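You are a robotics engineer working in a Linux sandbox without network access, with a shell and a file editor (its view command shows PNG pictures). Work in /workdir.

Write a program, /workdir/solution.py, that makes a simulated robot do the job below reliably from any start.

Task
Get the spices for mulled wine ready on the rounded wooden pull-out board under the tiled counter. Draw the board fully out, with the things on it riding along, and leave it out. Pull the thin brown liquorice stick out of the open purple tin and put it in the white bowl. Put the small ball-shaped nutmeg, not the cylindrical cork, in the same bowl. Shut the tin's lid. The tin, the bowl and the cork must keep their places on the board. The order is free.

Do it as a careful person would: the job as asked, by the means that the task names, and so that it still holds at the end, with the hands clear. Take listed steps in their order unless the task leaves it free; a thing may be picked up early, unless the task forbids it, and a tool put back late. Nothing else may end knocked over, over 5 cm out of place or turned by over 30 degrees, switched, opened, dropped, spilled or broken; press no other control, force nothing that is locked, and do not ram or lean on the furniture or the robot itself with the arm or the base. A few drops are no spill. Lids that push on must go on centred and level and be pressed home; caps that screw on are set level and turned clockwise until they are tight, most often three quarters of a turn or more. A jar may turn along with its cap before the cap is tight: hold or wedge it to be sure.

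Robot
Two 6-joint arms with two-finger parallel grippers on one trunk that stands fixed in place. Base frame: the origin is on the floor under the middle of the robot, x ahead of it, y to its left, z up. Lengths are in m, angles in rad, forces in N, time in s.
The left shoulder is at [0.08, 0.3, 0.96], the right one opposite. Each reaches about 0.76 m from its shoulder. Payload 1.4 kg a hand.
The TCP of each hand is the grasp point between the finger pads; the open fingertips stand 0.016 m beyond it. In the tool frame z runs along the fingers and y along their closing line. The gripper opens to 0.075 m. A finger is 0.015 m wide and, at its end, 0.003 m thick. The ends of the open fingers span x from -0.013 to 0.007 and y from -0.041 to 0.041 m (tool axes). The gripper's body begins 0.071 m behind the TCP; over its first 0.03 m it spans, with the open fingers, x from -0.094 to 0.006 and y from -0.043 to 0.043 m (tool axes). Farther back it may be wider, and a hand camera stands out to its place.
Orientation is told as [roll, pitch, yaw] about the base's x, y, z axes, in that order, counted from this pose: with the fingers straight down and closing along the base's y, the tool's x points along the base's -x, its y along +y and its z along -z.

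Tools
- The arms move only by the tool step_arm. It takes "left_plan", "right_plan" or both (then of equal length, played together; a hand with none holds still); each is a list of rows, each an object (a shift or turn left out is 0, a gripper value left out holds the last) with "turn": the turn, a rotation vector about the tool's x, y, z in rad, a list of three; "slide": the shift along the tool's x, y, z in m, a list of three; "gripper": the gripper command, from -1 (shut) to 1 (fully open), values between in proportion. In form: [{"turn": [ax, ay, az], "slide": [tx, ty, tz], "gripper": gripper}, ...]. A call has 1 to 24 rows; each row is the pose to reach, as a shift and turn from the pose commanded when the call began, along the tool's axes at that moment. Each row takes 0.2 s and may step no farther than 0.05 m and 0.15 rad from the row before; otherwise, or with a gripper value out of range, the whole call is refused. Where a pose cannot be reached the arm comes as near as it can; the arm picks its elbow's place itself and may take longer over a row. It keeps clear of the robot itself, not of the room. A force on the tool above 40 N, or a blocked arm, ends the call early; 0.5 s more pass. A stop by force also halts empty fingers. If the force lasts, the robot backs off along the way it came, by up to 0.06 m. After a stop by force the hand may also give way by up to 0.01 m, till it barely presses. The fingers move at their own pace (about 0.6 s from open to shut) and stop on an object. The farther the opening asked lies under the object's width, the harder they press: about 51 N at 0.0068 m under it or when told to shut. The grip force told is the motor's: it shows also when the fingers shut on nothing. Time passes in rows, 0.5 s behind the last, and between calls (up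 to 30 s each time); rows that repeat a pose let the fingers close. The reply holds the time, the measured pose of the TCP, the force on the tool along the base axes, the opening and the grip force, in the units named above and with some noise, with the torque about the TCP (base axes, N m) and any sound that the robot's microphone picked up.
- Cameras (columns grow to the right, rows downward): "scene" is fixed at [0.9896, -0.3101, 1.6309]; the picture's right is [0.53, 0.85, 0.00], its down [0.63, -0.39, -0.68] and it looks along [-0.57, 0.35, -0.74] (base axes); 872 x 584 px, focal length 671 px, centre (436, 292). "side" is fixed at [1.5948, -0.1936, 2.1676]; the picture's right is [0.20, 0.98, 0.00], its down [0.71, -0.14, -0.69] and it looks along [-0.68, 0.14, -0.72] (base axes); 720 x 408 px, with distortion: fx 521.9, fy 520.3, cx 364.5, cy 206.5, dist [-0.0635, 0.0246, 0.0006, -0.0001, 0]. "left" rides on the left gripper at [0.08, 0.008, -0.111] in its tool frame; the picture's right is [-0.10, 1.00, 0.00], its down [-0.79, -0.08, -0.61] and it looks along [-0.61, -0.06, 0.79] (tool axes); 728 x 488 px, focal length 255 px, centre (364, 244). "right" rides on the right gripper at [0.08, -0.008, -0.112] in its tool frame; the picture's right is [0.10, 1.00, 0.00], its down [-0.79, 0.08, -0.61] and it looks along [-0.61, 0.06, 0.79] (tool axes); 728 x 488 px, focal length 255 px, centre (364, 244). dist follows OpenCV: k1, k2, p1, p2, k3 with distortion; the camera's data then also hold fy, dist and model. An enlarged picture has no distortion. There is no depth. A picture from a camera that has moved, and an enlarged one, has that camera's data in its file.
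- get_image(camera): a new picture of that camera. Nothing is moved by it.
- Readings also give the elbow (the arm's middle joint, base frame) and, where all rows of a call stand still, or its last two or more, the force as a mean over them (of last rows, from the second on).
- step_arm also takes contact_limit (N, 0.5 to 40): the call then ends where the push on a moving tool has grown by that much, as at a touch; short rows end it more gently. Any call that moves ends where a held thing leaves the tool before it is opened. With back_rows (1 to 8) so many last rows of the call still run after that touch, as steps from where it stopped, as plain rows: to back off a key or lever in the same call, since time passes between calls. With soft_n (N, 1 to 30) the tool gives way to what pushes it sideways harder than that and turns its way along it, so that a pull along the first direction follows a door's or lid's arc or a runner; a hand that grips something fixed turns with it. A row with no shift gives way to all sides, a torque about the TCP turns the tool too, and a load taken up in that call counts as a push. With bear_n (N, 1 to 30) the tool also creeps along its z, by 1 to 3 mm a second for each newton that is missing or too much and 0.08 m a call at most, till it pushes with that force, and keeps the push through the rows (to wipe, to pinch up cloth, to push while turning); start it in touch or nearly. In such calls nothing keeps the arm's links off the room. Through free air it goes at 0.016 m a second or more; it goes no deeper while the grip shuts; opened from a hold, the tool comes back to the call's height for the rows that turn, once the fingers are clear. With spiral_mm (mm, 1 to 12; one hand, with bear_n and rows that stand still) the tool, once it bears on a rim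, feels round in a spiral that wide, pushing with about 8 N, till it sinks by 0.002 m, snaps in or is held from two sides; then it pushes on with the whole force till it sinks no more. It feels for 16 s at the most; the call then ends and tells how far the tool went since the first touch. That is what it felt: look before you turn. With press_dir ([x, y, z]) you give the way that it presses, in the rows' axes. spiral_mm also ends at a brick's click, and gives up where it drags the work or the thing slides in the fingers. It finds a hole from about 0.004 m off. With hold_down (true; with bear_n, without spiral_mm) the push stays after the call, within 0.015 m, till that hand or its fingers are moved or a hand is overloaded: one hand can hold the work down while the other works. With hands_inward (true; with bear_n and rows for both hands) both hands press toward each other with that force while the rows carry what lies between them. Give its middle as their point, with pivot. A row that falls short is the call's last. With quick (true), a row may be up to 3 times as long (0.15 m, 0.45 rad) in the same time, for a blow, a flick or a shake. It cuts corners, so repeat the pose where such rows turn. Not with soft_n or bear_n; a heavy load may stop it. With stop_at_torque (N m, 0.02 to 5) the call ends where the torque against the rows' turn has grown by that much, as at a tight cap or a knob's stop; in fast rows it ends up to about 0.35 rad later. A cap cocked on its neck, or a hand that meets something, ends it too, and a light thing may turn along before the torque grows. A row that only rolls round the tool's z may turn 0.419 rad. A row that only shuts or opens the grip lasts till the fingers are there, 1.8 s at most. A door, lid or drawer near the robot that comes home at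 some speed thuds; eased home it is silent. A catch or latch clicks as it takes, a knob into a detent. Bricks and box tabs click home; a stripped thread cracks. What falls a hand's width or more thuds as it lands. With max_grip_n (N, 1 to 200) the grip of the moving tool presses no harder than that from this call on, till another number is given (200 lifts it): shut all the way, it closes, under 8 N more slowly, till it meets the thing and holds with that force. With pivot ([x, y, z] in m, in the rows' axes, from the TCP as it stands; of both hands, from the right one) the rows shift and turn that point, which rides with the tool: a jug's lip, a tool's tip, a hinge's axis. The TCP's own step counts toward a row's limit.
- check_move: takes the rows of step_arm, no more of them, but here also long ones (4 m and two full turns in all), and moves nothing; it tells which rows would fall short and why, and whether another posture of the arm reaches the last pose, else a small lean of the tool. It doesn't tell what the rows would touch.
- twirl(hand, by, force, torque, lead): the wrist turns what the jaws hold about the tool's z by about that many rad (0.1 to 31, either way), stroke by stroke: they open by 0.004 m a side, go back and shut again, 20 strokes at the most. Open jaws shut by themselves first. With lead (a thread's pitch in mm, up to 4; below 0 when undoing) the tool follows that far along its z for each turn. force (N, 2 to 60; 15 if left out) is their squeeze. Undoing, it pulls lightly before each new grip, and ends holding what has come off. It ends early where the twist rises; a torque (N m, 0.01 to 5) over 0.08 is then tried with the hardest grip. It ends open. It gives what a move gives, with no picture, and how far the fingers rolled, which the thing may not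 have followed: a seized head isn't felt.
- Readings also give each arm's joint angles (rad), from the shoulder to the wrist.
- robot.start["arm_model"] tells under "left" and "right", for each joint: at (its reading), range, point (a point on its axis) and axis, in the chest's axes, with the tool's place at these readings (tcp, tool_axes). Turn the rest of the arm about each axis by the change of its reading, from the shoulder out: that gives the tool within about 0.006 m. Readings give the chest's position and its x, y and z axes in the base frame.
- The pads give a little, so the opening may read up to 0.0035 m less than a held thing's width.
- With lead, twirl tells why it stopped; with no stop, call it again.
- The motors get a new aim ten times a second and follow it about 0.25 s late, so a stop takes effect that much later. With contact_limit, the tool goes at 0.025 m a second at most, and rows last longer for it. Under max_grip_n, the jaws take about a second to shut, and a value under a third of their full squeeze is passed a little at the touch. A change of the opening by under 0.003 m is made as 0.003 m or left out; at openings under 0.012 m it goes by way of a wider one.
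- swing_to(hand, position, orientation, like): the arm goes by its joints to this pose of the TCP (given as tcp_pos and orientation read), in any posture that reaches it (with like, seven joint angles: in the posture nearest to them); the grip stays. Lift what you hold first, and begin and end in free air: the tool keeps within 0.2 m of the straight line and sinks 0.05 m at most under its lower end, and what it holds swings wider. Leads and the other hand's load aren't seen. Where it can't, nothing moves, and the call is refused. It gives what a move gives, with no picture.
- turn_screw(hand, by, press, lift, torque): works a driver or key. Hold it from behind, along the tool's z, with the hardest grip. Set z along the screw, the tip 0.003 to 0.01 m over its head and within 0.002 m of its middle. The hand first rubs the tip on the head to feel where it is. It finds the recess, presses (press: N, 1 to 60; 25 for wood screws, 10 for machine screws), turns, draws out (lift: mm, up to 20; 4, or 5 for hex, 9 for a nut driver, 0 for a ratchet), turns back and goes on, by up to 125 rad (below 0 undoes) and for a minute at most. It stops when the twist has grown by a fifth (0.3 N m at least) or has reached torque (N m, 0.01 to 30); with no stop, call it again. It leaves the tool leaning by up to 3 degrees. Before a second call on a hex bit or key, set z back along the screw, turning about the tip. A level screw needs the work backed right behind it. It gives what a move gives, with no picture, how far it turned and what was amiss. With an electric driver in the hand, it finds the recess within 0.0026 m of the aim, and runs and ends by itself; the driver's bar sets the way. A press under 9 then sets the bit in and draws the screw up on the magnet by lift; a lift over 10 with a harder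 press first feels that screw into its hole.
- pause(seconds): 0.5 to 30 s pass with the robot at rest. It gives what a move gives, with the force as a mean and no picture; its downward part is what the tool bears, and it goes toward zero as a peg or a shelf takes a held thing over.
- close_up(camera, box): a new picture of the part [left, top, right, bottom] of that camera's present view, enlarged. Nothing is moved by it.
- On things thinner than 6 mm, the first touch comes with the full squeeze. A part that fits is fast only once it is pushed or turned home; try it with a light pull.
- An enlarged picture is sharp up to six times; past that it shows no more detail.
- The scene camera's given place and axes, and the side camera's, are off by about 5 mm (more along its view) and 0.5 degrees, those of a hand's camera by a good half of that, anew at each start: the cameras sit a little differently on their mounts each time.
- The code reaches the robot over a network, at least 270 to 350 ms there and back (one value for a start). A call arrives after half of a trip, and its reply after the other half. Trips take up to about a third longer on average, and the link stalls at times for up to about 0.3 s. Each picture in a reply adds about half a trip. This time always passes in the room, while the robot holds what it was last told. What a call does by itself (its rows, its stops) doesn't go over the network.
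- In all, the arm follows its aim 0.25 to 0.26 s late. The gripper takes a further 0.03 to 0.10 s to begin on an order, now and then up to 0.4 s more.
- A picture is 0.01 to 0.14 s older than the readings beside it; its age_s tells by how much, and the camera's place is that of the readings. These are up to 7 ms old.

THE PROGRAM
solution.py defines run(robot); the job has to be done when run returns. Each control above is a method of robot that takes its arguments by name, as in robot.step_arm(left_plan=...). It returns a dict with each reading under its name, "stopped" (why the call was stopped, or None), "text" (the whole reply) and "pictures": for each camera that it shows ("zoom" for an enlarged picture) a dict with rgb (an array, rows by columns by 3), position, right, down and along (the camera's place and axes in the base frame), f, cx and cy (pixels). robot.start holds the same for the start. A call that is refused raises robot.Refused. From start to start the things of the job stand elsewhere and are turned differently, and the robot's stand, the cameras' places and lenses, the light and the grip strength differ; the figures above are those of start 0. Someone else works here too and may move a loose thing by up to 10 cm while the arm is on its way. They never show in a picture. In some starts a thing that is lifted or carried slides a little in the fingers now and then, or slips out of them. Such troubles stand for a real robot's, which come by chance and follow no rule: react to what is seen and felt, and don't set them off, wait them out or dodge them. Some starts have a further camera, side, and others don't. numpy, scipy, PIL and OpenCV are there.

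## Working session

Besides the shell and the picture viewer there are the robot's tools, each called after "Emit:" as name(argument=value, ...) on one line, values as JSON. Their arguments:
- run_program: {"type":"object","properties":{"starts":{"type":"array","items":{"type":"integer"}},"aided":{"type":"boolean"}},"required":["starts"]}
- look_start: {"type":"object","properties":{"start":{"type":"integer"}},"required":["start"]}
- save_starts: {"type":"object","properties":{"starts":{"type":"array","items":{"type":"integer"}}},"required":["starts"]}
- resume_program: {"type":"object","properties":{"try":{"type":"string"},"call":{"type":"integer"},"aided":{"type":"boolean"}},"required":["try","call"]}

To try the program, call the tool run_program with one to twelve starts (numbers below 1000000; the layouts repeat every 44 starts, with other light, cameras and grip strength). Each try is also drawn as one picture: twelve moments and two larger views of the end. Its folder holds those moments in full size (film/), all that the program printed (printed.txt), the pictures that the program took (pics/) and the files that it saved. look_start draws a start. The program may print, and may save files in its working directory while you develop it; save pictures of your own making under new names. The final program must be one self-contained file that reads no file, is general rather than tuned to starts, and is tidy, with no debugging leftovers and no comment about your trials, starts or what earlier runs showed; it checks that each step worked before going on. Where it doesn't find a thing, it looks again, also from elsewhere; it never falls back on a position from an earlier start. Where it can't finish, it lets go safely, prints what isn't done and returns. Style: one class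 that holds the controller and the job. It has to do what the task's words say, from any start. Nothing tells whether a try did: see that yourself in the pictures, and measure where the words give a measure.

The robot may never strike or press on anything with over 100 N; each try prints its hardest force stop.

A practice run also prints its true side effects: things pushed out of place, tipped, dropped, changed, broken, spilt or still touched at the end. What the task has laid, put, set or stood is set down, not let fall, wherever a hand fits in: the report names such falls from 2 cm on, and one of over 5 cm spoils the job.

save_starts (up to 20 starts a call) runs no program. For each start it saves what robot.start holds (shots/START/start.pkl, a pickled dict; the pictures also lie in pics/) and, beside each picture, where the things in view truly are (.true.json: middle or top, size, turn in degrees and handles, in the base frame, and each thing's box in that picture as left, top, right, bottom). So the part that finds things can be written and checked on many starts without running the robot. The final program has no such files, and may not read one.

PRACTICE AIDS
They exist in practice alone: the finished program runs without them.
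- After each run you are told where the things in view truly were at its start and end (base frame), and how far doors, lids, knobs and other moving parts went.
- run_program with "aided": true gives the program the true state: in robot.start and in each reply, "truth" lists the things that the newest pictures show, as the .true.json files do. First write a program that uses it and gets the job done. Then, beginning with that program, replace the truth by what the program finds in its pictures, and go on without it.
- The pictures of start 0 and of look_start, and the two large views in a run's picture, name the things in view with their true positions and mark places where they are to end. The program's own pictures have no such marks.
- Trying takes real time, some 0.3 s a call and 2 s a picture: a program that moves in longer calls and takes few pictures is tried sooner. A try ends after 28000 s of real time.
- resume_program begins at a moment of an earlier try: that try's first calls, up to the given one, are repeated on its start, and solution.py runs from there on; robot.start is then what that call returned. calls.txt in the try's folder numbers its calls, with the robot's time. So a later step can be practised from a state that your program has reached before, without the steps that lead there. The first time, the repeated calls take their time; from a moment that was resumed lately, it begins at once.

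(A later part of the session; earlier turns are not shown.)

Emit:
run_program(starts=[378,379,380,381,382,383,384,385,386,387,388,389])

```text
start 378: the program ran to its end; ended at 333 s after 192 calls; force stops 0; side effects: none; picture: runs/085_start378/film.png
truly, at the start (base frame, m): pull-out board middle [0.869, 0.215, 0.786], slid to 0.05 (shut 0.0, open 0.2); liquorice root middle [0.681, 0.118, 0.809], turned -45.0 degrees; soup bowl middle [0.72, -0.041, 0.83], turned -45.0 degrees; nutmeg middle [0.591, 0.064, 0.809], turned -132.0 degrees; sweet tin lid middle [0.63, 0.067, 0.918], turned to 110.0 degrees (shut 0.0, open 110.0); sweet tin middle [0.684, 0.122, 0.832], turned 135.0 degrees
truly, at the end (base frame, m): pull-out board middle [0.763, 0.109, 0.786], slid to 0.2 (shut 0.0, open 0.2); liquorice root middle [0.61, -0.15, 0.816], turned -124.0 degrees; soup bowl middle [0.614, -0.147, 0.83], turned -45.0 degrees; nutmeg middle [0.632, -0.148, 0.813], turned -137.0 degrees; sweet tin lid middle [0.583, 0.016, 0.868], turned to -0.0 degrees (shut 0.0, open 110.0)
truly, parts that move: pull-out board slides from 0 (shut) to 200 (open) mm: 50 at the start, 50 to 200 on the way, 200 at the end; sweet tin lid turns from 0 (shut) to 110 (open) degrees: 110 at the start, -0 to 110 on the way, -0 at the end; spark button slides from 0 (shut) to 4 (open) mm: -0 at the start, -0 to -0 on the way, -0 at the end
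Done.

start 379: the program ran to its end; ended at 331 s after 198 calls; force stops 0; side effects: none; picture: runs/085_start379/film.png
truly, at the start (base frame, m): pull-out board middle [0.869, 0.144, 0.786], slid to 0.05 (shut 0.0, open 0.2); liquorice root middle [0.712, 0.016, 0.809], turned -45.0 degrees; soup bowl middle [0.751, -0.143, 0.83], turned -45.0 degrees; nutmeg middle [0.583, 0.019, 0.809], turned 109.0 degrees; sweet tin lid middle [0.661, -0.035, 0.918], turned to 110.0 degrees (shut 0.0, open 110.0); sweet tin middle [0.716, 0.02, 0.832], turned 135.0 degrees
truly, at the end (base frame, m): pull-out board middle [0.763, 0.038, 0.786], slid to 0.1999 (shut 0.0, open 0.2); liquorice root middle [0.654, -0.261, 0.82], turned 13.0 degrees; soup bowl middle [0.645, -0.249, 0.83], turned -45.0 degrees; nutmeg middle [0.645, -0.246, 0.813], turned 112.0 degrees; sweet tin lid middle [0.61, -0.086, 0.868], turned to -0.0 degrees (shut 0.0, open 110.0); spark button middle [0.262, 0.806, 0.916], slid to -0.0 (shut 0.0, open 0.004)
truly, parts that move: pull-out board slides from 0 (shut) to 200 (open) mm: 50 at the start, 50 to 200 on the way, 199.9 at the end; sweet tin lid turns from 0 (shut) to 110 (open) degrees: 110 at the start, -0 to 110 on the way, -0 at the end; spark button slides from 0 (shut) to 4 (open) mm: -0 at the start, -0 to -0 on the way, -0 at the end
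Done.

start 380: the program ran to its end; ended at 273 s after 157 calls; force stops 0; side effects: none; picture: runs/085_start380/film.png
truly, at the start (base frame, m): pull-out board middle [0.799, 0.215, 0.786], slid to 0.05 (shut 0.0, open 0.2); liquorice root middle [0.54, 0.188, 0.809], turned -45.0 degrees; soup bowl middle [0.579, 0.029, 0.83], turned -45.0 degrees; nutmeg middle [0.485, 0.136, 0.809], turned 132.0 degrees; sweet tin lid middle [0.489, 0.137, 0.918], turned to 110.0 degrees (shut 0.0, open 110.0); sweet tin middle [0.544, 0.192, 0.832], turned 135.0 degrees; cork middle [0.735, 0.029, 0.821], turned -45.0 degrees
truly, at the end (base frame, m): pull-out board middle [0.693, 0.109, 0.786], slid to 0.2 (shut 0.0, open 0.2); liquorice root middle [0.465, -0.086, 0.817], turned -11.0 degrees; soup bowl middle [0.472, -0.081, 0.83], turned -45.0 degrees; nutmeg middle [0.49, -0.06, 0.813], turned 63.0 degrees; sweet tin lid middle [0.441, 0.087, 0.868], turned to -0.0 degrees (shut 0.0, open 110.0); sweet tin middle [0.441, 0.086, 0.832], turned 135.0 degrees
truly, parts that move: pull-out board slides from 0 (shut) to 200 (open) mm: 50 at the start, 50 to 200 on the way, 200 at the end; sweet tin lid turns from 0 (shut) to 110 (open) degrees: 110 at the start, -0 to 110 on the way, -0 at the end; spark button slides from 0 (shut) to 4 (open) mm: -0 at the start, -0 to -0 on the way, -0 at the end
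Done.

start 381: the program ran to its end; ended at 330 s after 195 calls; force stops 0; side effects: none; picture: runs/085_start381/film.png
truly, at the start (base frame, m): pull-out board middle [0.834, 0.179, 0.786], slid to 0.05 (shut 0.0, open 0.2); liquorice root middle [0.677, 0.052, 0.809], turned -45.0 degrees; soup bowl middle [0.716, -0.107, 0.83], turned -45.0 degrees; nutmeg middle [0.502, 0.068, 0.809], turned 62.0 degrees; sweet tin lid middle [0.625, 0.0, 0.918], turned to 110.0 degrees (shut 0.0, open 110.0); sweet tin middle [0.68, 0.055, 0.832], turned 135.0 degrees
truly, at the end (base frame, m): pull-out board middle [0.728, 0.073, 0.786], slid to 0.1999 (shut 0.0, open 0.2); liquorice root middle [0.604, -0.222, 0.818], turned -63.0 degrees; soup bowl middle [0.609, -0.214, 0.83], turned -45.0 degrees; nutmeg middle [0.624, -0.215, 0.813], turned 60.0 degrees; sweet tin lid middle [0.575, -0.051, 0.868], turned to -0.0 degrees (shut 0.0, open 110.0); spark button middle [0.226, 0.841, 0.916], slid to -0.0 (shut 0.0, open 0.004)
truly, parts that move: pull-out board slides from 0 (shut) to 200 (open) mm: 50 at the start, 50 to 200 on the way, 199.9 at the end; sweet tin lid turns from 0 (shut) to 110 (open) degrees: 110 at the start, -0 to 110 on the way, -0 at the end; spark button slides from 0 (shut) to 4 (open) mm: -0 at the start, -0 to -0 on the way, -0 at the end
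Done.

start 382: the program ran to its end; ended at 332 s after 186 calls; force stops 0; side effects: none; picture: runs/085_start382/film.png
truly, at the start (base frame, m): pull-out board middle [0.869, 0.215, 0.786], slid to 0.05 (shut 0.0, open 0.2); liquorice root middle [0.599, 0.2, 0.809], turned -45.0 degrees; soup bowl middle [0.669, 0.014, 0.83], turned -55.0 degrees; nutmeg middle [0.57, 0.089, 0.809], turned 72.0 degrees; sweet tin lid middle [0.548, 0.149, 0.918], turned to 110.0 degrees (shut 0.0, open 110.0); sweet tin middle [0.602, 0.204, 0.832], turned 135.0 degrees
truly, at the end (base frame, m): pull-out board middle [0.763, 0.109, 0.786], slid to 0.1999 (shut 0.0, open 0.2); liquorice root middle [0.571, -0.079, 0.82], turned -42.0 degrees; soup bowl middle [0.563, -0.092, 0.83], turned -55.0 degrees; nutmeg middle [0.562, -0.092, 0.813], turned 70.0 degrees; sweet tin lid middle [0.503, 0.1, 0.868], turned to -0.0 degrees (shut 0.0, open 110.0); sweet tin middle [0.502, 0.099, 0.832], turned 135.0 degrees; spark button middle [0.262, 0.877, 0.916], slid to -0.0 (shut 0.0, open 0.004)
truly, parts that move: pull-out board slides from 0 (shut) to 200 (open) mm: 50 at the start, 50 to 200 on the way, 199.9 at the end; sweet tin lid turns from 0 (shut) to 110 (open) degrees: 110 at the start, -0 to 110 on the way, -0 at the end; spark button slides from 0 (shut) to 4 (open) mm: -0 at the start, -0 to -0 on the way, -0 at the end
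Done.

start 383: the program ran to its end; ended at 380 s after 224 calls; force stops 0; side effects: none; picture: runs/085_start383/film.png
truly, at the start (base frame, m): pull-out board middle [0.905, 0.179, 0.786], slid to 0.05 (shut 0.0, open 0.2); liquorice root middle [0.741, 0.058, 0.809], turned -45.0 degrees; soup bowl middle [0.78, -0.101, 0.83], turned -45.0 degrees; nutmeg middle [0.564, 0.101, 0.809], turned -149.0 degrees; sweet tin lid middle [0.69, 0.007, 0.918], turned to 110.0 degrees (shut 0.0, open 110.0); sweet tin middle [0.745, 0.062, 0.832], turned 135.0 degrees
truly, at the end (base frame, m): pull-out board middle [0.799, 0.073, 0.786], slid to 0.1999 (shut 0.0, open 0.2); liquorice root middle [0.682, -0.197, 0.816], turned 6.0 degrees; soup bowl middle [0.678, -0.205, 0.83], turned -52.0 degrees; nutmeg middle [0.695, -0.212, 0.813], turned -157.0 degrees; sweet tin lid middle [0.639, -0.044, 0.868], turned to -0.0 degrees (shut 0.0, open 110.0); spark button middle [0.297, 0.841, 0.916], slid to -0.0 (shut 0.0, open 0.004)
truly, parts that move: pull-out board slides from 0 (shut) to 200 (open) mm: 50 at the start, 50 to 200 on the way, 199.9 at the end; sweet tin lid turns from 0 (shut) to 110 (open) degrees: 110 at the start, -0 to 110 on the way, -0 at the end; spark button slides from 0 (shut) to 4 (open) mm: -0 at the start, -0 to -0 on the way, -0 at the end
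Done.

start 384: the program ran to its end; ended at 343 s after 196 calls; force stops 0; side effects: none; picture: runs/085_start384/film.png
truly, at the start (base frame, m): pull-out board middle [0.869, 0.144, 0.786], slid to 0.05 (shut 0.0, open 0.2); liquorice root middle [0.696, 0.033, 0.809], turned -45.0 degrees; soup bowl middle [0.735, -0.127, 0.83], turned -45.0 degrees; nutmeg middle [0.591, -0.002, 0.809], turned 174.0 degrees; sweet tin lid middle [0.644, -0.019, 0.918], turned to 110.0 degrees (shut 0.0, open 110.0); sweet tin middle [0.699, 0.036, 0.832], turned 135.0 degrees
truly, at the end (base frame, m): pull-out board middle [0.763, 0.038, 0.786], slid to 0.1999 (shut 0.0, open 0.2); liquorice root middle [0.63, -0.237, 0.817], turned -50.0 degrees; soup bowl middle [0.629, -0.233, 0.83], turned -45.0 degrees; nutmeg middle [0.649, -0.235, 0.813], turned -179.0 degrees; sweet tin lid middle [0.595, -0.07, 0.868], turned to -0.0 degrees (shut 0.0, open 110.0)
truly, parts that move: pull-out board slides from 0 (shut) to 200 (open) mm: 50 at the start, 50 to 200 on the way, 199.9 at the end; sweet tin lid turns from 0 (shut) to 110 (open) degrees: 110 at the start, -0 to 110 on the way, -0 at the end; spark button slides from 0 (shut) to 4 (open) mm: -0 at the start, -0 to -0 on the way, -0 at the end; small burner knob turns from 0 (shut) to 160 (open) degrees: 0 at the start, 0 to 0 on the way, 0 at the end
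Done.

start 385: the program ran to its end; ended at 327 s after 186 calls; force stops 0; side effects: none; picture: runs/085_start385/film.png
truly, at the start (base frame, m): pull-out board middle [0.869, 0.215, 0.786], slid to 0.05 (shut 0.0, open 0.2); liquorice root middle [0.69, 0.109, 0.809], turned -45.0 degrees; soup bowl middle [0.729, -0.05, 0.83], turned -45.0 degrees; nutmeg middle [0.588, 0.174, 0.809], turned -61.0 degrees; sweet tin lid middle [0.639, 0.058, 0.918], turned to 110.0 degrees (shut 0.0, open 110.0); sweet tin middle [0.694, 0.112, 0.832], turned 135.0 degrees
truly, at the end (base frame, m): pull-out board middle [0.763, 0.109, 0.786], slid to 0.1999 (shut 0.0, open 0.2); liquorice root middle [0.624, -0.15, 0.816], turned -134.0 degrees; soup bowl middle [0.623, -0.156, 0.83], turned -45.0 degrees; nutmeg middle [0.642, -0.158, 0.813], turned -61.0 degrees; sweet tin lid middle [0.59, 0.007, 0.868], turned to -0.0 degrees (shut 0.0, open 110.0); spark button middle [0.262, 0.877, 0.916], slid to -0.0 (shut 0.0, open 0.004)
truly, parts that move: pull-out board slides from 0 (shut) to 200 (open) mm: 50 at the start, 50 to 200 on the way, 199.9 at the end; sweet tin lid turns from 0 (shut) to 110 (open) degrees: 110 at the start, -0 to 110 on the way, -0 at the end; spark button slides from 0 (shut) to 4 (open) mm: -0 at the start, -0 to -0 on the way, -0 at the end
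Done.

start 386: the program ran to its end; ended at 396 s after 229 calls; force stops 0; side effects: none; picture: runs/085_start386/film.png
truly, at the start (base frame, m): pull-out board middle [0.905, 0.179, 0.786], slid to 0.05 (shut 0.0, open 0.2); liquorice root middle [0.659, 0.14, 0.809], turned -45.0 degrees; soup bowl middle [0.752, -0.081, 0.83], turned -128.0 degrees; nutmeg middle [0.588, 0.061, 0.809], turned 39.0 degrees; sweet tin lid middle [0.608, 0.089, 0.918], turned to 110.0 degrees (shut 0.0, open 110.0); sweet tin middle [0.663, 0.144, 0.832], turned 135.0 degrees
truly, at the end (base frame, m): pull-out board middle [0.799, 0.073, 0.786], slid to 0.1999 (shut 0.0, open 0.2); liquorice root middle [0.637, -0.184, 0.818], turned 27.0 degrees; soup bowl middle [0.645, -0.187, 0.83], turned -129.0 degrees; nutmeg middle [0.665, -0.192, 0.813], turned -16.0 degrees; sweet tin lid middle [0.557, 0.032, 0.868], turned to -0.0 degrees (shut 0.0, open 110.0); spark button middle [0.297, 0.841, 0.916], slid to -0.0 (shut 0.0, open 0.004)
truly, parts that move: pull-out board slides from 0 (shut) to 200 (open) mm: 50 at the start, 50 to 200 on the way, 199.9 at the end; sweet tin lid turns from 0 (shut) to 110 (open) degrees: 110 at the start, -0 to 110 on the way, -0 at the end; spark button slides from 0 (shut) to 4 (open) mm: -0 at the start, -0 to -0 on the way, -0 at the end
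Done.

start 387: the program ran to its end; ended at 327 s after 190 calls; force stops 0; side effects: none; picture: runs/085_start387/film.png
truly, at the start (base frame, m): pull-out board middle [0.834, 0.179, 0.786], slid to 0.05 (shut 0.0, open 0.2); liquorice root middle [0.552, 0.176, 0.809], turned -45.0 degrees; soup bowl middle [0.593, -0.019, 0.83], turned 39.0 degrees; nutmeg middle [0.51, 0.073, 0.809], turned -135.0 degrees; sweet tin lid middle [0.501, 0.125, 0.918], turned to 110.0 degrees (shut 0.0, open 110.0); sweet tin middle [0.556, 0.18, 0.832], turned 135.0 degrees
truly, at the end (base frame, m): pull-out board middle [0.728, 0.073, 0.786], slid to 0.1999 (shut 0.0, open 0.2); liquorice root middle [0.499, -0.117, 0.819], turned -49.0 degrees; soup bowl middle [0.487, -0.125, 0.83], turned 39.0 degrees; nutmeg middle [0.482, -0.123, 0.813], turned -153.0 degrees; sweet tin lid middle [0.455, 0.076, 0.868], turned to -0.0 degrees (shut 0.0, open 110.0); spark button middle [0.226, 0.841, 0.916], slid to -0.0 (shut 0.0, open 0.004); sweet tin middle [0.455, 0.076, 0.832], turned 135.0 degrees
truly, parts that move: pull-out board slides from 0 (shut) to 200 (open) mm: 50 at the start, 50 to 200 on the way, 199.9 at the end; sweet tin lid turns from 0 (shut) to 110 (open) degrees: 110 at the start, -0 to 110 on the way, -0 at the end; spark button slides from 0 (shut) to 4 (open) mm: -0 at the start, -0 to -0 on the way, -0 at the end
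Done.

start 388: the program ran to its end; ended at 327 s after 194 calls; force stops 0; side effects: none; picture: runs/085_start388/film.png
truly, at the start (base frame, m): pull-out board middle [0.834, 0.179, 0.786], slid to 0.05 (shut 0.0, open 0.2); liquorice root middle [0.644, 0.149, 0.809], turned -45.0 degrees; soup bowl middle [0.732, -0.047, 0.83], turned -45.0 degrees; nutmeg middle [0.576, 0.057, 0.809], turned -146.0 degrees; sweet tin lid middle [0.593, 0.098, 0.918], turned to 110.0 degrees (shut 0.0, open 110.0); sweet tin middle [0.648, 0.153, 0.832], turned 135.0 degrees
truly, at the end (base frame, m): pull-out board middle [0.728, 0.073, 0.786], slid to 0.1999 (shut 0.0, open 0.2); liquorice root middle [0.627, -0.147, 0.817], turned -154.0 degrees; soup bowl middle [0.626, -0.153, 0.83], turned -45.0 degrees; nutmeg middle [0.645, -0.156, 0.813], turned 162.0 degrees; sweet tin lid middle [0.543, 0.047, 0.868], turned to -0.0 degrees (shut 0.0, open 110.0); spark button middle [0.226, 0.841, 0.916], slid to -0.0 (shut 0.0, open 0.004)
truly, parts that move: pull-out board slides from 0 (shut) to 200 (open) mm: 50 at the start, 50 to 200 on the way, 199.9 at the end; sweet tin lid turns from 0 (shut) to 110 (open) degrees: 110 at the start, -0 to 110 on the way, -0 at the end; spark button slides from 0 (shut) to 4 (open) mm: -0 at the start, -0 to -0 on the way, -0 at the end
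Done.

start 389: the program ran to its end; ended at 256 s after 152 calls; force stops 0; side effects: none; picture: runs/085_start389/film.png
truly, at the start (base frame, m): pull-out board middle [0.799, 0.144, 0.786], slid to 0.05 (shut 0.0, open 0.2); liquorice root middle [0.526, 0.132, 0.809], turned -45.0 degrees; soup bowl middle [0.623, -0.104, 0.83], turned -45.0 degrees; nutmeg middle [0.479, 0.038, 0.809], turned 23.0 degrees; sweet tin lid middle [0.475, 0.08, 0.918], turned to 110.0 degrees (shut 0.0, open 110.0); sweet tin middle [0.53, 0.135, 0.832], turned 135.0 degrees; cork middle [0.721, -0.028, 0.821], turned -45.0 degrees
truly, at the end (base frame, m): pull-out board middle [0.693, 0.038, 0.786], slid to 0.1999 (shut 0.0, open 0.2); liquorice root middle [0.511, -0.21, 0.816], turned -31.0 degrees; soup bowl middle [0.517, -0.21, 0.83], turned -45.0 degrees; nutmeg middle [0.529, -0.199, 0.813], turned 73.0 degrees; sweet tin lid middle [0.428, 0.033, 0.868], turned to -0.0 degrees (shut 0.0, open 110.0); spark button middle [0.191, 0.806, 0.916], slid to -0.0 (shut 0.0, open 0.004); sweet tin middle [0.427, 0.033, 0.832], turned 135.0 degrees
truly, parts that move: pull-out board slides from 0 (shut) to 200 (open) mm: 50 at the start, 50 to 200 on the way, 199.9 at the end; sweet tin lid turns from 0 (shut) to 110 (open) degrees: 110 at the start, -0 to 110 on the way, -0 at the end; spark button slides from 0 (shut) to 4 (open) mm: -0 at the start, -0 to -0 on the way, -0 at the end; small burner knob turns from 0 (shut) to 160 (open) degrees: 0 at the start, 0 to 0 on the way, 0 at the end
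Done.
```

Emit:
run_program(starts=[390,391,392,393,394,395,396,397,398,399,400,401])

```text
start 390: the program ran to its end; ended at 321 s after 193 calls; force stops 0; side effects: none; picture: runs/086_start390/film.png
truly, at the start (base frame, m): pull-out board middle [0.799, 0.144, 0.786], slid to 0.05 (shut 0.0, open 0.2); liquorice root middle [0.598, 0.06, 0.809], turned -45.0 degrees; soup bowl middle [0.658, -0.122, 0.83], turned -126.0 degrees; nutmeg middle [0.566, -0.054, 0.809], turned -54.0 degrees; sweet tin lid middle [0.546, 0.009, 0.918], turned to 110.0 degrees (shut 0.0, open 110.0); sweet tin middle [0.601, 0.064, 0.832], turned 135.0 degrees; cork middle [0.792, -0.099, 0.821], turned -45.0 degrees
truly, at the end (base frame, m): pull-out board middle [0.693, 0.038, 0.786], slid to 0.1995 (shut 0.0, open 0.2); liquorice root middle [0.555, -0.233, 0.816], turned -21.0 degrees; soup bowl middle [0.56, -0.234, 0.83], turned -131.0 degrees; nutmeg middle [0.559, -0.212, 0.811], turned -147.0 degrees; sweet tin lid middle [0.497, -0.041, 0.868], turned to -0.0 degrees (shut 0.0, open 110.0)
truly, parts that move: pull-out board slides from 0 (shut) to 200 (open) mm: 50 at the start, 50 to 200 on the way, 199.5 at the end; sweet tin lid turns from 0 (shut) to 110 (open) degrees: 110 at the start, -0 to 110 on the way, -0 at the end; small burner knob turns from 0 (shut) to 160 (open) degrees: 0 at the start, 0 to 0 on the way, 0 at the end
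the right hand doesn't hold the nutmeg
Done.

start 391: the program ran to its end; ended at 264 s after 154 calls; force stops 0; side effects: none; picture: runs/086_start391/film.png
truly, at the start (base frame, m): pull-out board middle [0.834, 0.179, 0.786], slid to 0.05 (shut 0.0, open 0.2); liquorice root middle [0.644, 0.149, 0.809], turned -45.0 degrees; soup bowl middle [0.62, -0.047, 0.83], turned -63.0 degrees; nutmeg middle [0.504, 0.117, 0.809], turned 120.0 degrees; sweet tin lid middle [0.593, 0.098, 0.918], turned to 110.0 degrees (shut 0.0, open 110.0); sweet tin middle [0.648, 0.153, 0.832], turned 135.0 degrees
truly, at the end (base frame, m): pull-out board middle [0.728, 0.073, 0.786], slid to 0.2 (shut 0.0, open 0.2); liquorice root middle [0.521, -0.153, 0.818], turned -42.0 degrees; soup bowl middle [0.514, -0.153, 0.83], turned -63.0 degrees; nutmeg middle [0.501, -0.169, 0.813], turned 162.0 degrees; sweet tin lid middle [0.543, 0.047, 0.868], turned to -0.0 degrees (shut 0.0, open 110.0); spark button middle [0.226, 0.841, 0.916], slid to -0.0 (shut 0.0, open 0.004)
truly, parts that move: pull-out board slides from 0 (shut) to 200 (open) mm: 50 at the start, 50 to 200 on the way, 200 at the end; sweet tin lid turns from 0 (shut) to 110 (open) degrees: 110 at the start, -0 to 110 on the way, -0 at the end; spark button slides from 0 (shut) to 4 (open) mm: -0 at the start, -0 to -0 on the way, -0 at the end
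Done.

start 392: the program ran to its end; ended at 235 s after 146 calls; force stops 0; side effects: none; picture: runs/086_start392/film.png
truly, at the start (base frame, m): pull-out board middle [0.834, 0.109, 0.786], slid to 0.05 (shut 0.0, open 0.2); liquorice root middle [0.584, 0.074, 0.809], turned -45.0 degrees; soup bowl middle [0.663, -0.128, 0.83], turned 131.0 degrees; nutmeg middle [0.492, 0.019, 0.809], turned -40.0 degrees; sweet tin lid middle [0.533, 0.022, 0.918], turned to 110.0 degrees (shut 0.0, open 110.0); sweet tin middle [0.588, 0.077, 0.832], turned 135.0 degrees; cork middle [0.779, -0.086, 0.821], turned -45.0 degrees
truly, at the end (base frame, m): pull-out board middle [0.728, 0.003, 0.786], slid to 0.1999 (shut 0.0, open 0.2); liquorice root middle [0.555, -0.23, 0.817], turned -14.0 degrees; soup bowl middle [0.556, -0.233, 0.83], turned 130.0 degrees; nutmeg middle [0.537, -0.247, 0.813], turned -59.0 degrees; sweet tin lid middle [0.482, -0.028, 0.868], turned to -0.0 degrees (shut 0.0, open 110.0); spark button middle [0.226, 0.771, 0.916], slid to -0.0 (shut 0.0, open 0.004); small burner knob middle [0.294, 0.839, 0.917], turned to 0.0 degrees (shut 0.0, open 160.0)
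truly, parts that move: pull-out board slides from 0 (shut) to 200 (open) mm: 50 at the start, 50 to 200 on the way, 199.9 at the end; sweet tin lid turns from 0 (shut) to 110 (open) degrees: 110 at the start, -0 to 110 on the way, -0 at the end; spark button slides from 0 (shut) to 4 (open) mm: -0 at the start, -0 to -0 on the way, -0 at the end; small burner knob turns from 0 (shut) to 160 (open) degrees: 0 at the start, 0 to 0 on the way, 0 at the end
Done.

start 393: the program ran to its end; ended at 397 s after 225 calls; force stops 0; side effects: none; picture: runs/086_start393/film.png
truly, at the start (base frame, m): pull-out board middle [0.869, 0.215, 0.786], slid to 0.05 (shut 0.0, open 0.2); liquorice root middle [0.585, 0.214, 0.809], turned -45.0 degrees; soup bowl middle [0.692, -0.001, 0.83], turned 140.0 degrees; nutmeg middle [0.525, 0.134, 0.809], turned -62.0 degrees; sweet tin lid middle [0.533, 0.163, 0.918], turned to 110.0 degrees (shut 0.0, open 110.0); sweet tin middle [0.588, 0.218, 0.832], turned 135.0 degrees
truly, at the end (base frame, m): pull-out board middle [0.763, 0.109, 0.786], slid to 0.1999 (shut 0.0, open 0.2); liquorice root middle [0.578, -0.11, 0.816], turned -22.0 degrees; soup bowl middle [0.584, -0.108, 0.83], turned 140.0 degrees; nutmeg middle [0.6, -0.099, 0.813], turned -79.0 degrees; sweet tin lid middle [0.484, 0.113, 0.868], turned to -0.0 degrees (shut 0.0, open 110.0); sweet tin middle [0.484, 0.113, 0.832], turned 135.0 degrees
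truly, parts that move: pull-out board slides from 0 (shut) to 200 (open) mm: 50 at the start, 50 to 200 on the way, 199.9 at the end; sweet tin lid turns from 0 (shut) to 110 (open) degrees: 110 at the start, -0 to 110 on the way, -0 at the end
Done.

start 394: the program ran to its end; ended at 252 s after 150 calls; force stops 0; side effects: none; picture: runs/086_start394/film.png
truly, at the start (base frame, m): pull-out board middle [0.693, 0.179, 0.786], slid to 0.05 (shut 0.0, open 0.2); liquorice root middle [0.512, 0.158, 0.809], turned -45.0 degrees; soup bowl middle [0.564, -0.057, 0.83], turned -135.0 degrees; nutmeg middle [0.436, 0.06, 0.809], turned 31.0 degrees; sweet tin lid middle [0.461, 0.107, 0.918], turned to 110.0 degrees (shut 0.0, open 110.0); sweet tin middle [0.515, 0.162, 0.832], turned 135.0 degrees; cork middle [0.706, -0.001, 0.821], turned -45.0 degrees
truly, at the end (base frame, m): pull-out board middle [0.587, 0.073, 0.786], slid to 0.1999 (shut 0.0, open 0.2); liquorice root middle [0.459, -0.163, 0.818], turned -37.0 degrees; soup bowl middle [0.458, -0.163, 0.83], turned -135.0 degrees; nutmeg middle [0.444, -0.172, 0.813], turned 38.0 degrees; sweet tin lid middle [0.412, 0.056, 0.868], turned to -0.0 degrees (shut 0.0, open 110.0); sweet tin middle [0.412, 0.056, 0.832], turned 135.0 degrees
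truly, parts that move: pull-out board slides from 0 (shut) to 200 (open) mm: 50 at the start, 50 to 200 on the way, 199.9 at the end; sweet tin lid turns from 0 (shut) to 110 (open) degrees: 110 at the start, -0 to 110 on the way, -0 at the end
Done.

start 395: the program ran to its end; ended at 258 s after 153 calls; force stops 0; side effects: none; picture: runs/086_start395/film.png
truly, at the start (base frame, m): pull-out board middle [0.799, 0.144, 0.786], slid to 0.05 (shut 0.0, open 0.2); liquorice root middle [0.528, 0.13, 0.809], turned -45.0 degrees; soup bowl middle [0.611, -0.075, 0.83], turned -44.0 degrees; nutmeg middle [0.479, 0.064, 0.809], turned -141.0 degrees; sweet tin lid middle [0.476, 0.079, 0.918], turned to 110.0 degrees (shut 0.0, open 110.0); sweet tin middle [0.531, 0.134, 0.832], turned 135.0 degrees; cork middle [0.722, -0.029, 0.821], turned -45.0 degrees
truly, at the end (base frame, m): pull-out board middle [0.693, 0.038, 0.786], slid to 0.1999 (shut 0.0, open 0.2); liquorice root middle [0.506, -0.179, 0.818], turned -13.0 degrees; soup bowl middle [0.505, -0.181, 0.83], turned -44.0 degrees; nutmeg middle [0.504, -0.208, 0.813], turned -90.0 degrees; sweet tin lid middle [0.428, 0.03, 0.868], turned to -0.0 degrees (shut 0.0, open 110.0); spark button middle [0.191, 0.806, 0.916], slid to -0.0 (shut 0.0, open 0.004); small burner knob middle [0.259, 0.874, 0.917], turned to 0.0 degrees (shut 0.0, open 160.0)
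truly, parts that move: pull-out board slides from 0 (shut) to 200 (open) mm: 50 at the start, 50 to 200 on the way, 199.9 at the end; sweet tin lid turns from 0 (shut) to 110 (open) degrees: 110 at the start, -0 to 110 on the way, -0 at the end; spark button slides from 0 (shut) to 4 (open) mm: -0 at the start, -0 to -0 on the way, -0 at the end; small burner knob turns from 0 (shut) to 160 (open) degrees: 0 at the start, 0 to 0 on the way, 0 at the end
Done.

start 396: the program ran to its end; ended at 404 s after 220 calls; force stops 0; side effects: none; picture: runs/086_start396/film.png
truly, at the start (base frame, m): pull-out board middle [0.799, 0.215, 0.786], slid to 0.05 (shut 0.0, open 0.2); liquorice root middle [0.552, 0.176, 0.809], turned -45.0 degrees; soup bowl middle [0.656, -0.044, 0.83], turned -140.0 degrees; nutmeg middle [0.492, 0.091, 0.809], turned -161.0 degrees; sweet tin lid middle [0.501, 0.125, 0.918], turned to 110.0 degrees (shut 0.0, open 110.0); sweet tin middle [0.556, 0.18, 0.832], turned 135.0 degrees
truly, at the end (base frame, m): pull-out board middle [0.693, 0.109, 0.786], slid to 0.2 (shut 0.0, open 0.2); liquorice root middle [0.539, -0.146, 0.818], turned -149.0 degrees; soup bowl middle [0.55, -0.15, 0.83], turned -140.0 degrees; nutmeg middle [0.546, -0.158, 0.813], turned -170.0 degrees; sweet tin lid middle [0.45, 0.074, 0.868], turned to -0.0 degrees (shut 0.0, open 110.0); sweet tin middle [0.45, 0.074, 0.832], turned 135.0 degrees
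truly, parts that move: pull-out board slides from 0 (shut) to 200 (open) mm: 50 at the start, 50 to 200 on the way, 200 at the end; sweet tin lid turns from 0 (shut) to 110 (open) degrees: 110 at the start, -0 to 110 on the way, -0 at the end; spark button slides from 0 (shut) to 4 (open) mm: -0 at the start, -0 to -0 on the way, -0 at the end
Done.

start 397: the program ran to its end; ended at 349 s after 212 calls; force stops 0; side effects: none; picture: runs/086_start397/film.png
truly, at the start (base frame, m): pull-out board middle [0.869, 0.215, 0.786], slid to 0.05 (shut 0.0, open 0.2); liquorice root middle [0.677, 0.122, 0.809], turned -45.0 degrees; soup bowl middle [0.716, -0.037, 0.83], turned -45.0 degrees; nutmeg middle [0.61, 0.026, 0.809], turned -13.0 degrees; sweet tin lid middle [0.626, 0.07, 0.918], turned to 110.0 degrees (shut 0.0, open 110.0); sweet tin middle [0.681, 0.125, 0.832], turned 135.0 degrees
truly, at the end (base frame, m): pull-out board middle [0.763, 0.109, 0.786], slid to 0.1999 (shut 0.0, open 0.2); liquorice root middle [0.615, -0.139, 0.816], turned -101.0 degrees; soup bowl middle [0.61, -0.144, 0.83], turned -45.0 degrees; nutmeg middle [0.634, -0.143, 0.813], turned -13.0 degrees; sweet tin lid middle [0.578, 0.02, 0.868], turned to -0.0 degrees (shut 0.0, open 110.0)
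truly, parts that move: pull-out board slides from 0 (shut) to 200 (open) mm: 50 at the start, 50 to 200 on the way, 199.9 at the end; sweet tin lid turns from 0 (shut) to 110 (open) degrees: 110 at the start, -0 to 110 on the way, -0 at the end; spark button slides from 0 (shut) to 4 (open) mm: -0 at the start, -0 to -0 on the way, -0 at the end
Done.

start 398: the program ran to its end; ended at 269 s after 154 calls; force stops 0; side effects: none; picture: runs/086_start398/film.png
truly, at the start (base frame, m): pull-out board middle [0.799, 0.215, 0.786], slid to 0.05 (shut 0.0, open 0.2); liquorice root middle [0.537, 0.191, 0.809], turned -45.0 degrees; soup bowl middle [0.6, -0.006, 0.83], turned -34.0 degrees; nutmeg middle [0.463, 0.105, 0.809], turned 59.0 degrees; sweet tin lid middle [0.486, 0.14, 0.918], turned to 110.0 degrees (shut 0.0, open 110.0); sweet tin middle [0.541, 0.194, 0.832], turned 135.0 degrees; cork middle [0.732, 0.032, 0.821], turned -45.0 degrees
truly, at the end (base frame, m): pull-out board middle [0.693, 0.109, 0.786], slid to 0.1999 (shut 0.0, open 0.2); liquorice root middle [0.482, -0.11, 0.816], turned -37.0 degrees; soup bowl middle [0.486, -0.112, 0.83], turned -41.0 degrees; nutmeg middle [0.472, -0.128, 0.813], turned 101.0 degrees; sweet tin lid middle [0.436, 0.089, 0.868], turned to -0.0 degrees (shut 0.0, open 110.0); sweet tin middle [0.436, 0.089, 0.832], turned 135.0 degrees; spark button middle [0.191, 0.877, 0.916], slid to -0.0 (shut 0.0, open 0.004)
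truly, parts that move: pull-out board slides from 0 (shut) to 200 (open) mm: 50 at the start, 50 to 200 on the way, 199.9 at the end; sweet tin lid turns from 0 (shut) to 110 (open) degrees: 110 at the start, -0 to 110 on the way, -0 at the end; spark button slides from 0 (shut) to 4 (open) mm: -0 at the start, -0 to -0 on the way, -0 at the end
Done.

start 399: the program ran to its end; ended at 338 s after 192 calls; force stops 0; side effects: none; picture: runs/086_start399/film.png
truly, at the start (base frame, m): pull-out board middle [0.905, 0.179, 0.786], slid to 0.05 (shut 0.0, open 0.2); liquorice root middle [0.704, 0.138, 0.809], turned -45.0 degrees; soup bowl middle [0.77, -0.084, 0.83], turned 51.0 degrees; nutmeg middle [0.646, 0.064, 0.809], turned -57.0 degrees; sweet tin lid middle [0.652, 0.087, 0.918], turned to 110.0 degrees (shut 0.0, open 110.0); sweet tin middle [0.707, 0.141, 0.832], turned 135.0 degrees
truly, at the end (base frame, m): pull-out board middle [0.799, 0.073, 0.786], slid to 0.1999 (shut 0.0, open 0.2); liquorice root middle [0.661, -0.207, 0.821], turned -8.0 degrees; soup bowl middle [0.664, -0.19, 0.83], turned 51.0 degrees; nutmeg middle [0.668, -0.195, 0.813], turned -106.0 degrees; sweet tin lid middle [0.604, 0.035, 0.868], turned to -0.0 degrees (shut 0.0, open 110.0); spark button middle [0.297, 0.841, 0.916], slid to -0.0 (shut 0.0, open 0.004)
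truly, parts that move: pull-out board slides from 0 (shut) to 200 (open) mm: 50 at the start, 50 to 200 on the way, 199.9 at the end; sweet tin lid turns from 0 (shut) to 110 (open) degrees: 110 at the start, -0 to 110 on the way, -0 at the end; spark button slides from 0 (shut) to 4 (open) mm: -0 at the start, -0 to -0 on the way, -0 at the end
Done.

start 400: the program ran to its end; ended at 344 s after 202 calls; force stops 0; side effects: none; picture: runs/086_start400/film.png
truly, at the start (base frame, m): pull-out board middle [0.834, 0.179, 0.786], slid to 0.05 (shut 0.0, open 0.2); liquorice root middle [0.658, 0.071, 0.809], turned -45.0 degrees; soup bowl middle [0.697, -0.088, 0.83], turned -45.0 degrees; nutmeg middle [0.525, 0.083, 0.809], turned 130.0 degrees; sweet tin lid middle [0.606, 0.019, 0.918], turned to 110.0 degrees (shut 0.0, open 110.0); sweet tin middle [0.661, 0.074, 0.832], turned 135.0 degrees
truly, at the end (base frame, m): pull-out board middle [0.728, 0.073, 0.786], slid to 0.1998 (shut 0.0, open 0.2); liquorice root middle [0.588, -0.206, 0.818], turned -158.0 degrees; soup bowl middle [0.59, -0.194, 0.83], turned -45.0 degrees; nutmeg middle [0.579, -0.193, 0.813], turned 137.0 degrees; sweet tin lid middle [0.557, -0.032, 0.868], turned to -0.0 degrees (shut 0.0, open 110.0)
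truly, parts that move: pull-out board slides from 0 (shut) to 200 (open) mm: 50 at the start, 50 to 200 on the way, 199.8 at the end; sweet tin lid turns from 0 (shut) to 110 (open) degrees: 110 at the start, -0 to 110 on the way, -0 at the end; spark button slides from 0 (shut) to 4 (open) mm: -0 at the start, -0 to -0 on the way, -0 at the end
Done.

start 401: the program ran to its end; ended at 261 s after 147 calls; force stops 0; side effects: none; picture: runs/086_start401/film.png
truly, at the start (base frame, m): pull-out board middle [0.799, 0.144, 0.786], slid to 0.05 (shut 0.0, open 0.2); liquorice root middle [0.543, 0.115, 0.809], turned -45.0 degrees; soup bowl middle [0.617, -0.08, 0.83], turned -37.0 degrees; nutmeg middle [0.461, 0.036, 0.809], turned 19.0 degrees; sweet tin lid middle [0.492, 0.063, 0.918], turned to 110.0 degrees (shut 0.0, open 110.0); sweet tin middle [0.547, 0.118, 0.832], turned 135.0 degrees; cork middle [0.738, -0.045, 0.821], turned -45.0 degrees
truly, at the end (base frame, m): pull-out board middle [0.693, 0.038, 0.786], slid to 0.1999 (shut 0.0, open 0.2); liquorice root middle [0.509, -0.177, 0.816], turned -19.0 degrees; soup bowl middle [0.511, -0.186, 0.83], turned -37.0 degrees; nutmeg middle [0.508, -0.199, 0.813], turned 9.0 degrees; sweet tin lid middle [0.442, 0.014, 0.868], turned to -0.0 degrees (shut 0.0, open 110.0); spark button middle [0.191, 0.806, 0.916], slid to -0.0 (shut 0.0, open 0.004); small burner knob middle [0.259, 0.874, 0.917], turned to 0.0 degrees (shut 0.0, open 160.0)
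truly, parts that move: pull-out board slides from 0 (shut) to 200 (open) mm: 50 at the start, 50 to 200 on the way, 199.9 at the end; sweet tin lid turns from 0 (shut) to 110 (open) degrees: 110 at the start, -0 to 110 on the way, -0 at the end; spark button slides from 0 (shut) to 4 (open) mm: -0 at the start, -0 to -0 on the way, -0 at the end; small burner knob turns from 0 (shut) to 160 (open) degrees: 0 at the start, 0 to 0 on the way, 0 at the end
Done.
```

View /workdir/runs/086_start390/film.png

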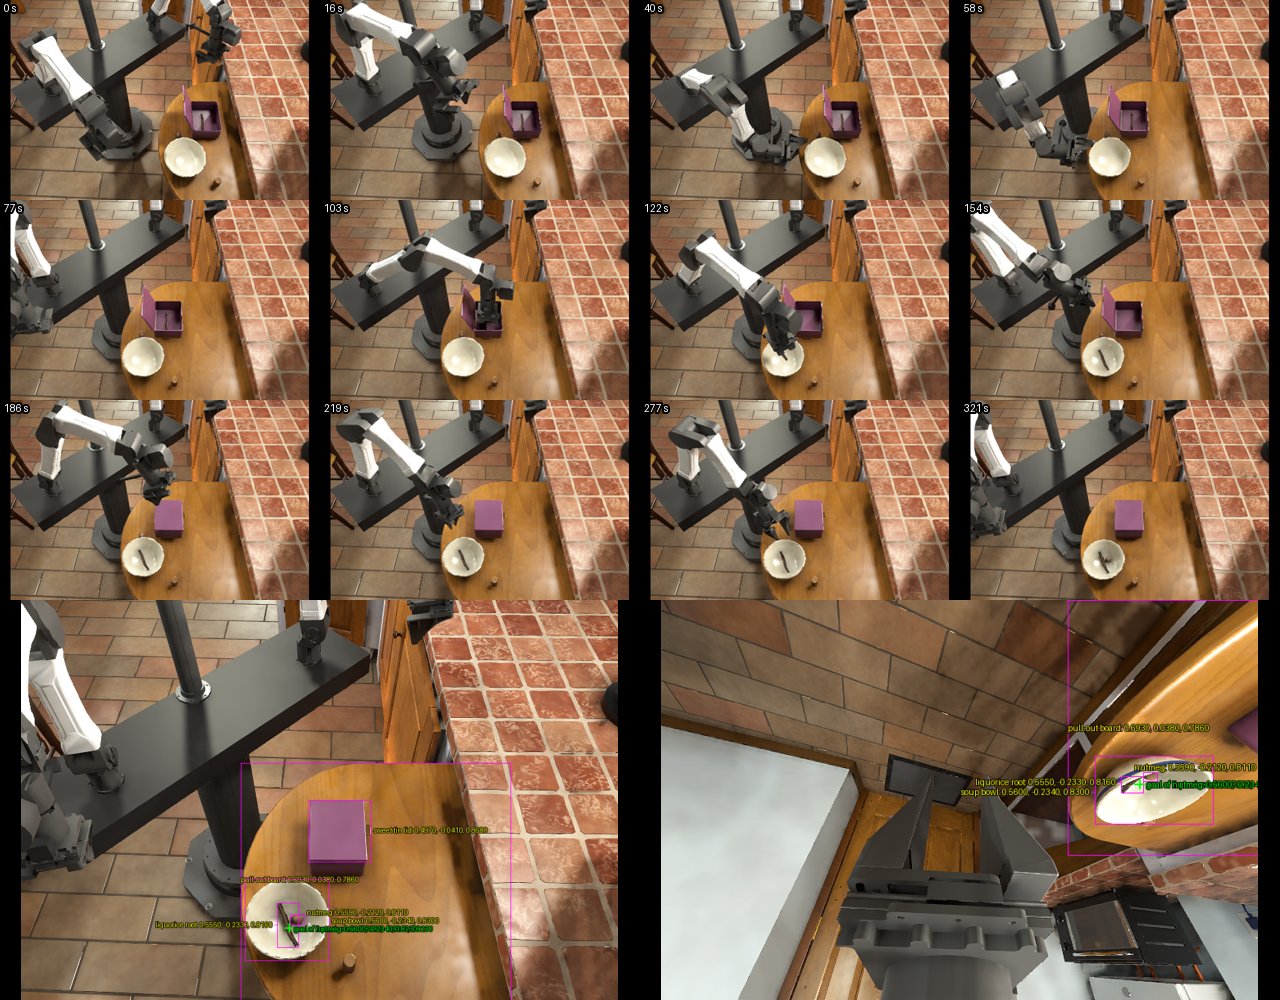

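```bash
cd /workdir/runs/086_start390; ls pics | grep png | tr '\n' ' '; echo; awk '{printf "%s:%s:%s ", $1,$2,substr($4,1,1)}' calls.txt
```

```text
000_left.png 000_right.png 000_scene.png 000_side.png 003_zoom.png 005_zoom.png 006_zoom.png 007_zoom.png 008_zoom.png 009_zoom.png 011_zoom.png 017_right.png 021_right.png 061_zoom.png 066_zoom.png 067_zoom.png 072_right.png 077_right.png 086_right.png 100_zoom.png 101_right.png 108_right.png 112_zoom.png 117_right.png 132_zoom.png 133_zoom.png 136_right.png 141_right.png 150_right.png 158_right.png 165_zoom.png 166_zoom.png 170_right.png 175_right.png 180_right.png 183_right.png 192_right.png 202_right.png 212_zoom.png 213_right.png 218_right.png 219_right.png 223_zoom.png 224_zoom.png 225_zoom.png 226_zoom.png 227_zoom.png 228_zoom.png 229_zoom.png 
1:2.4:s 2:4.8:s 3:5.1:c 4:5.6:c 5:7.7:c 6:8.3:c 7:9.2:c 8:10.7:c 9:11.3:c 10:14.1:s 11:16.1:s 12:18.1:s 13:19.1:s 14:19.4:g 15:21.5:s 16:22.5:s 17:22.8:g 18:24.3:s 19:28.5:s 20:30.9:s 21:33.1:s 22:34.3:s 23:35.5:s 24:36.5:s 25:37.7:s 26:38.7:s 27:39.6:s 28:41.0:s 29:42.2:s 30:43.4:s 31:44.6:s 32:45.8:s 33:47.0:s 34:48.2:s 35:49.4:s 36:50.6:s 37:51.8:s 38:53.0:s 39:54.1:s 40:55.3:s 41:56.5:s 42:57.7:s 43:58.9:s 44:60.1:s 45:61.3:s 46:62.5:s 47:63.5:s 48:65.1:s 49:67.3:s 50:67.6:c 51:72.1:s 52:74.3:s 53:76.5:s 54:76.8:c 55:77.4:c 56:81.5:s 57:83.7:s 58:84.0:g 59:85.6:s 60:90.4:s 61:92.6:s 62:92.9:g 63:94.7:s 64:96.7:s 65:97.7:s 66:98.7:s 67:100.3:s 68:103.1:s 69:103.4:g 70:106.1:s 71:107.1:s 72:108.4:s 73:109.6:s 74:111.6:s 75:115.9:s 76:118.1:s 77:120.3:s 78:122.3:s 79:123.3:s 80:123.6:c 81:124.2:g 82:125.5:s 83:127.1:s 84:128.7:s 85:129.9:s 86:131.9:s 87:132.2:g 88:137.0:s 89:139.2:s 90:139.5:c 91:142.9:s 92:145.1:s 93:146.1:s 94:146.4:g 95:147.8:s 96:151.9:s 97:154.1:s 98:156.5:s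 99:159.1:s 100:161.5:s 101:164.3:s 102:166.3:s 103:170.4:s 104:172.6:s 105:174.4:s 106:174.7:c 107:175.8:c 108:180.0:s 109:182.6:s 110:182.9:g 111:185.6:s 112:190.4:s 113:191.4:s 114:191.7:g 115:193.1:s 116:194.1:s 117:195.1:s 118:196.7:s 119:197.9:s 120:199.1:s 121:201.9:s 122:202.2:g 123:204.3:s 124:205.6:s 125:207.1:s 126:208.3:s 127:209.7:s 128:212.5:s 129:212.8:g 130:216.0:s 131:217.6:s 132:219.4:s 133:223.3:s 134:225.3:s 135:225.6:c 136:226.3:c 137:231.3:s 138:233.9:s 139:234.2:g 140:236.0:s 141:240.5:s 142:242.1:s 143:243.1:s 144:243.3:g 145:248.6:s 146:250.8:s 147:251.8:s 148:252.1:g 149:257.5:s 150:258.5:s 151:258.8:g 152:260.3:s 153:261.4:s 154:262.3:s 155:263.9:s 156:264.9:s 157:266.3:s 158:269.1:s 159:269.4:g 160:271.8:s 161:273.0:s 162:274.6:s 163:275.8:s 164:276.8:s 165:277.8:s 166:279.2:s 167:282.0:s 168:282.2:g 169:284.6:s 170:285.6:s 171:286.8:s 172:288.4:s 173:292.7:s 174:294.9:s 175:297.1:s 176:299.1:s 177:299.4:c 178:300.0:g 179:301.9:s 180:303.5:s 181:304.7:s 182:306.4:s 183:306.7:g 184:307.5:g 185:312.7:s 186:314.9:s 187:315.1:c 188:315.8:c 189:316.4:c 190:317.4:c 191:318.4:c 192:319.2:c 193:320.2:c 
```

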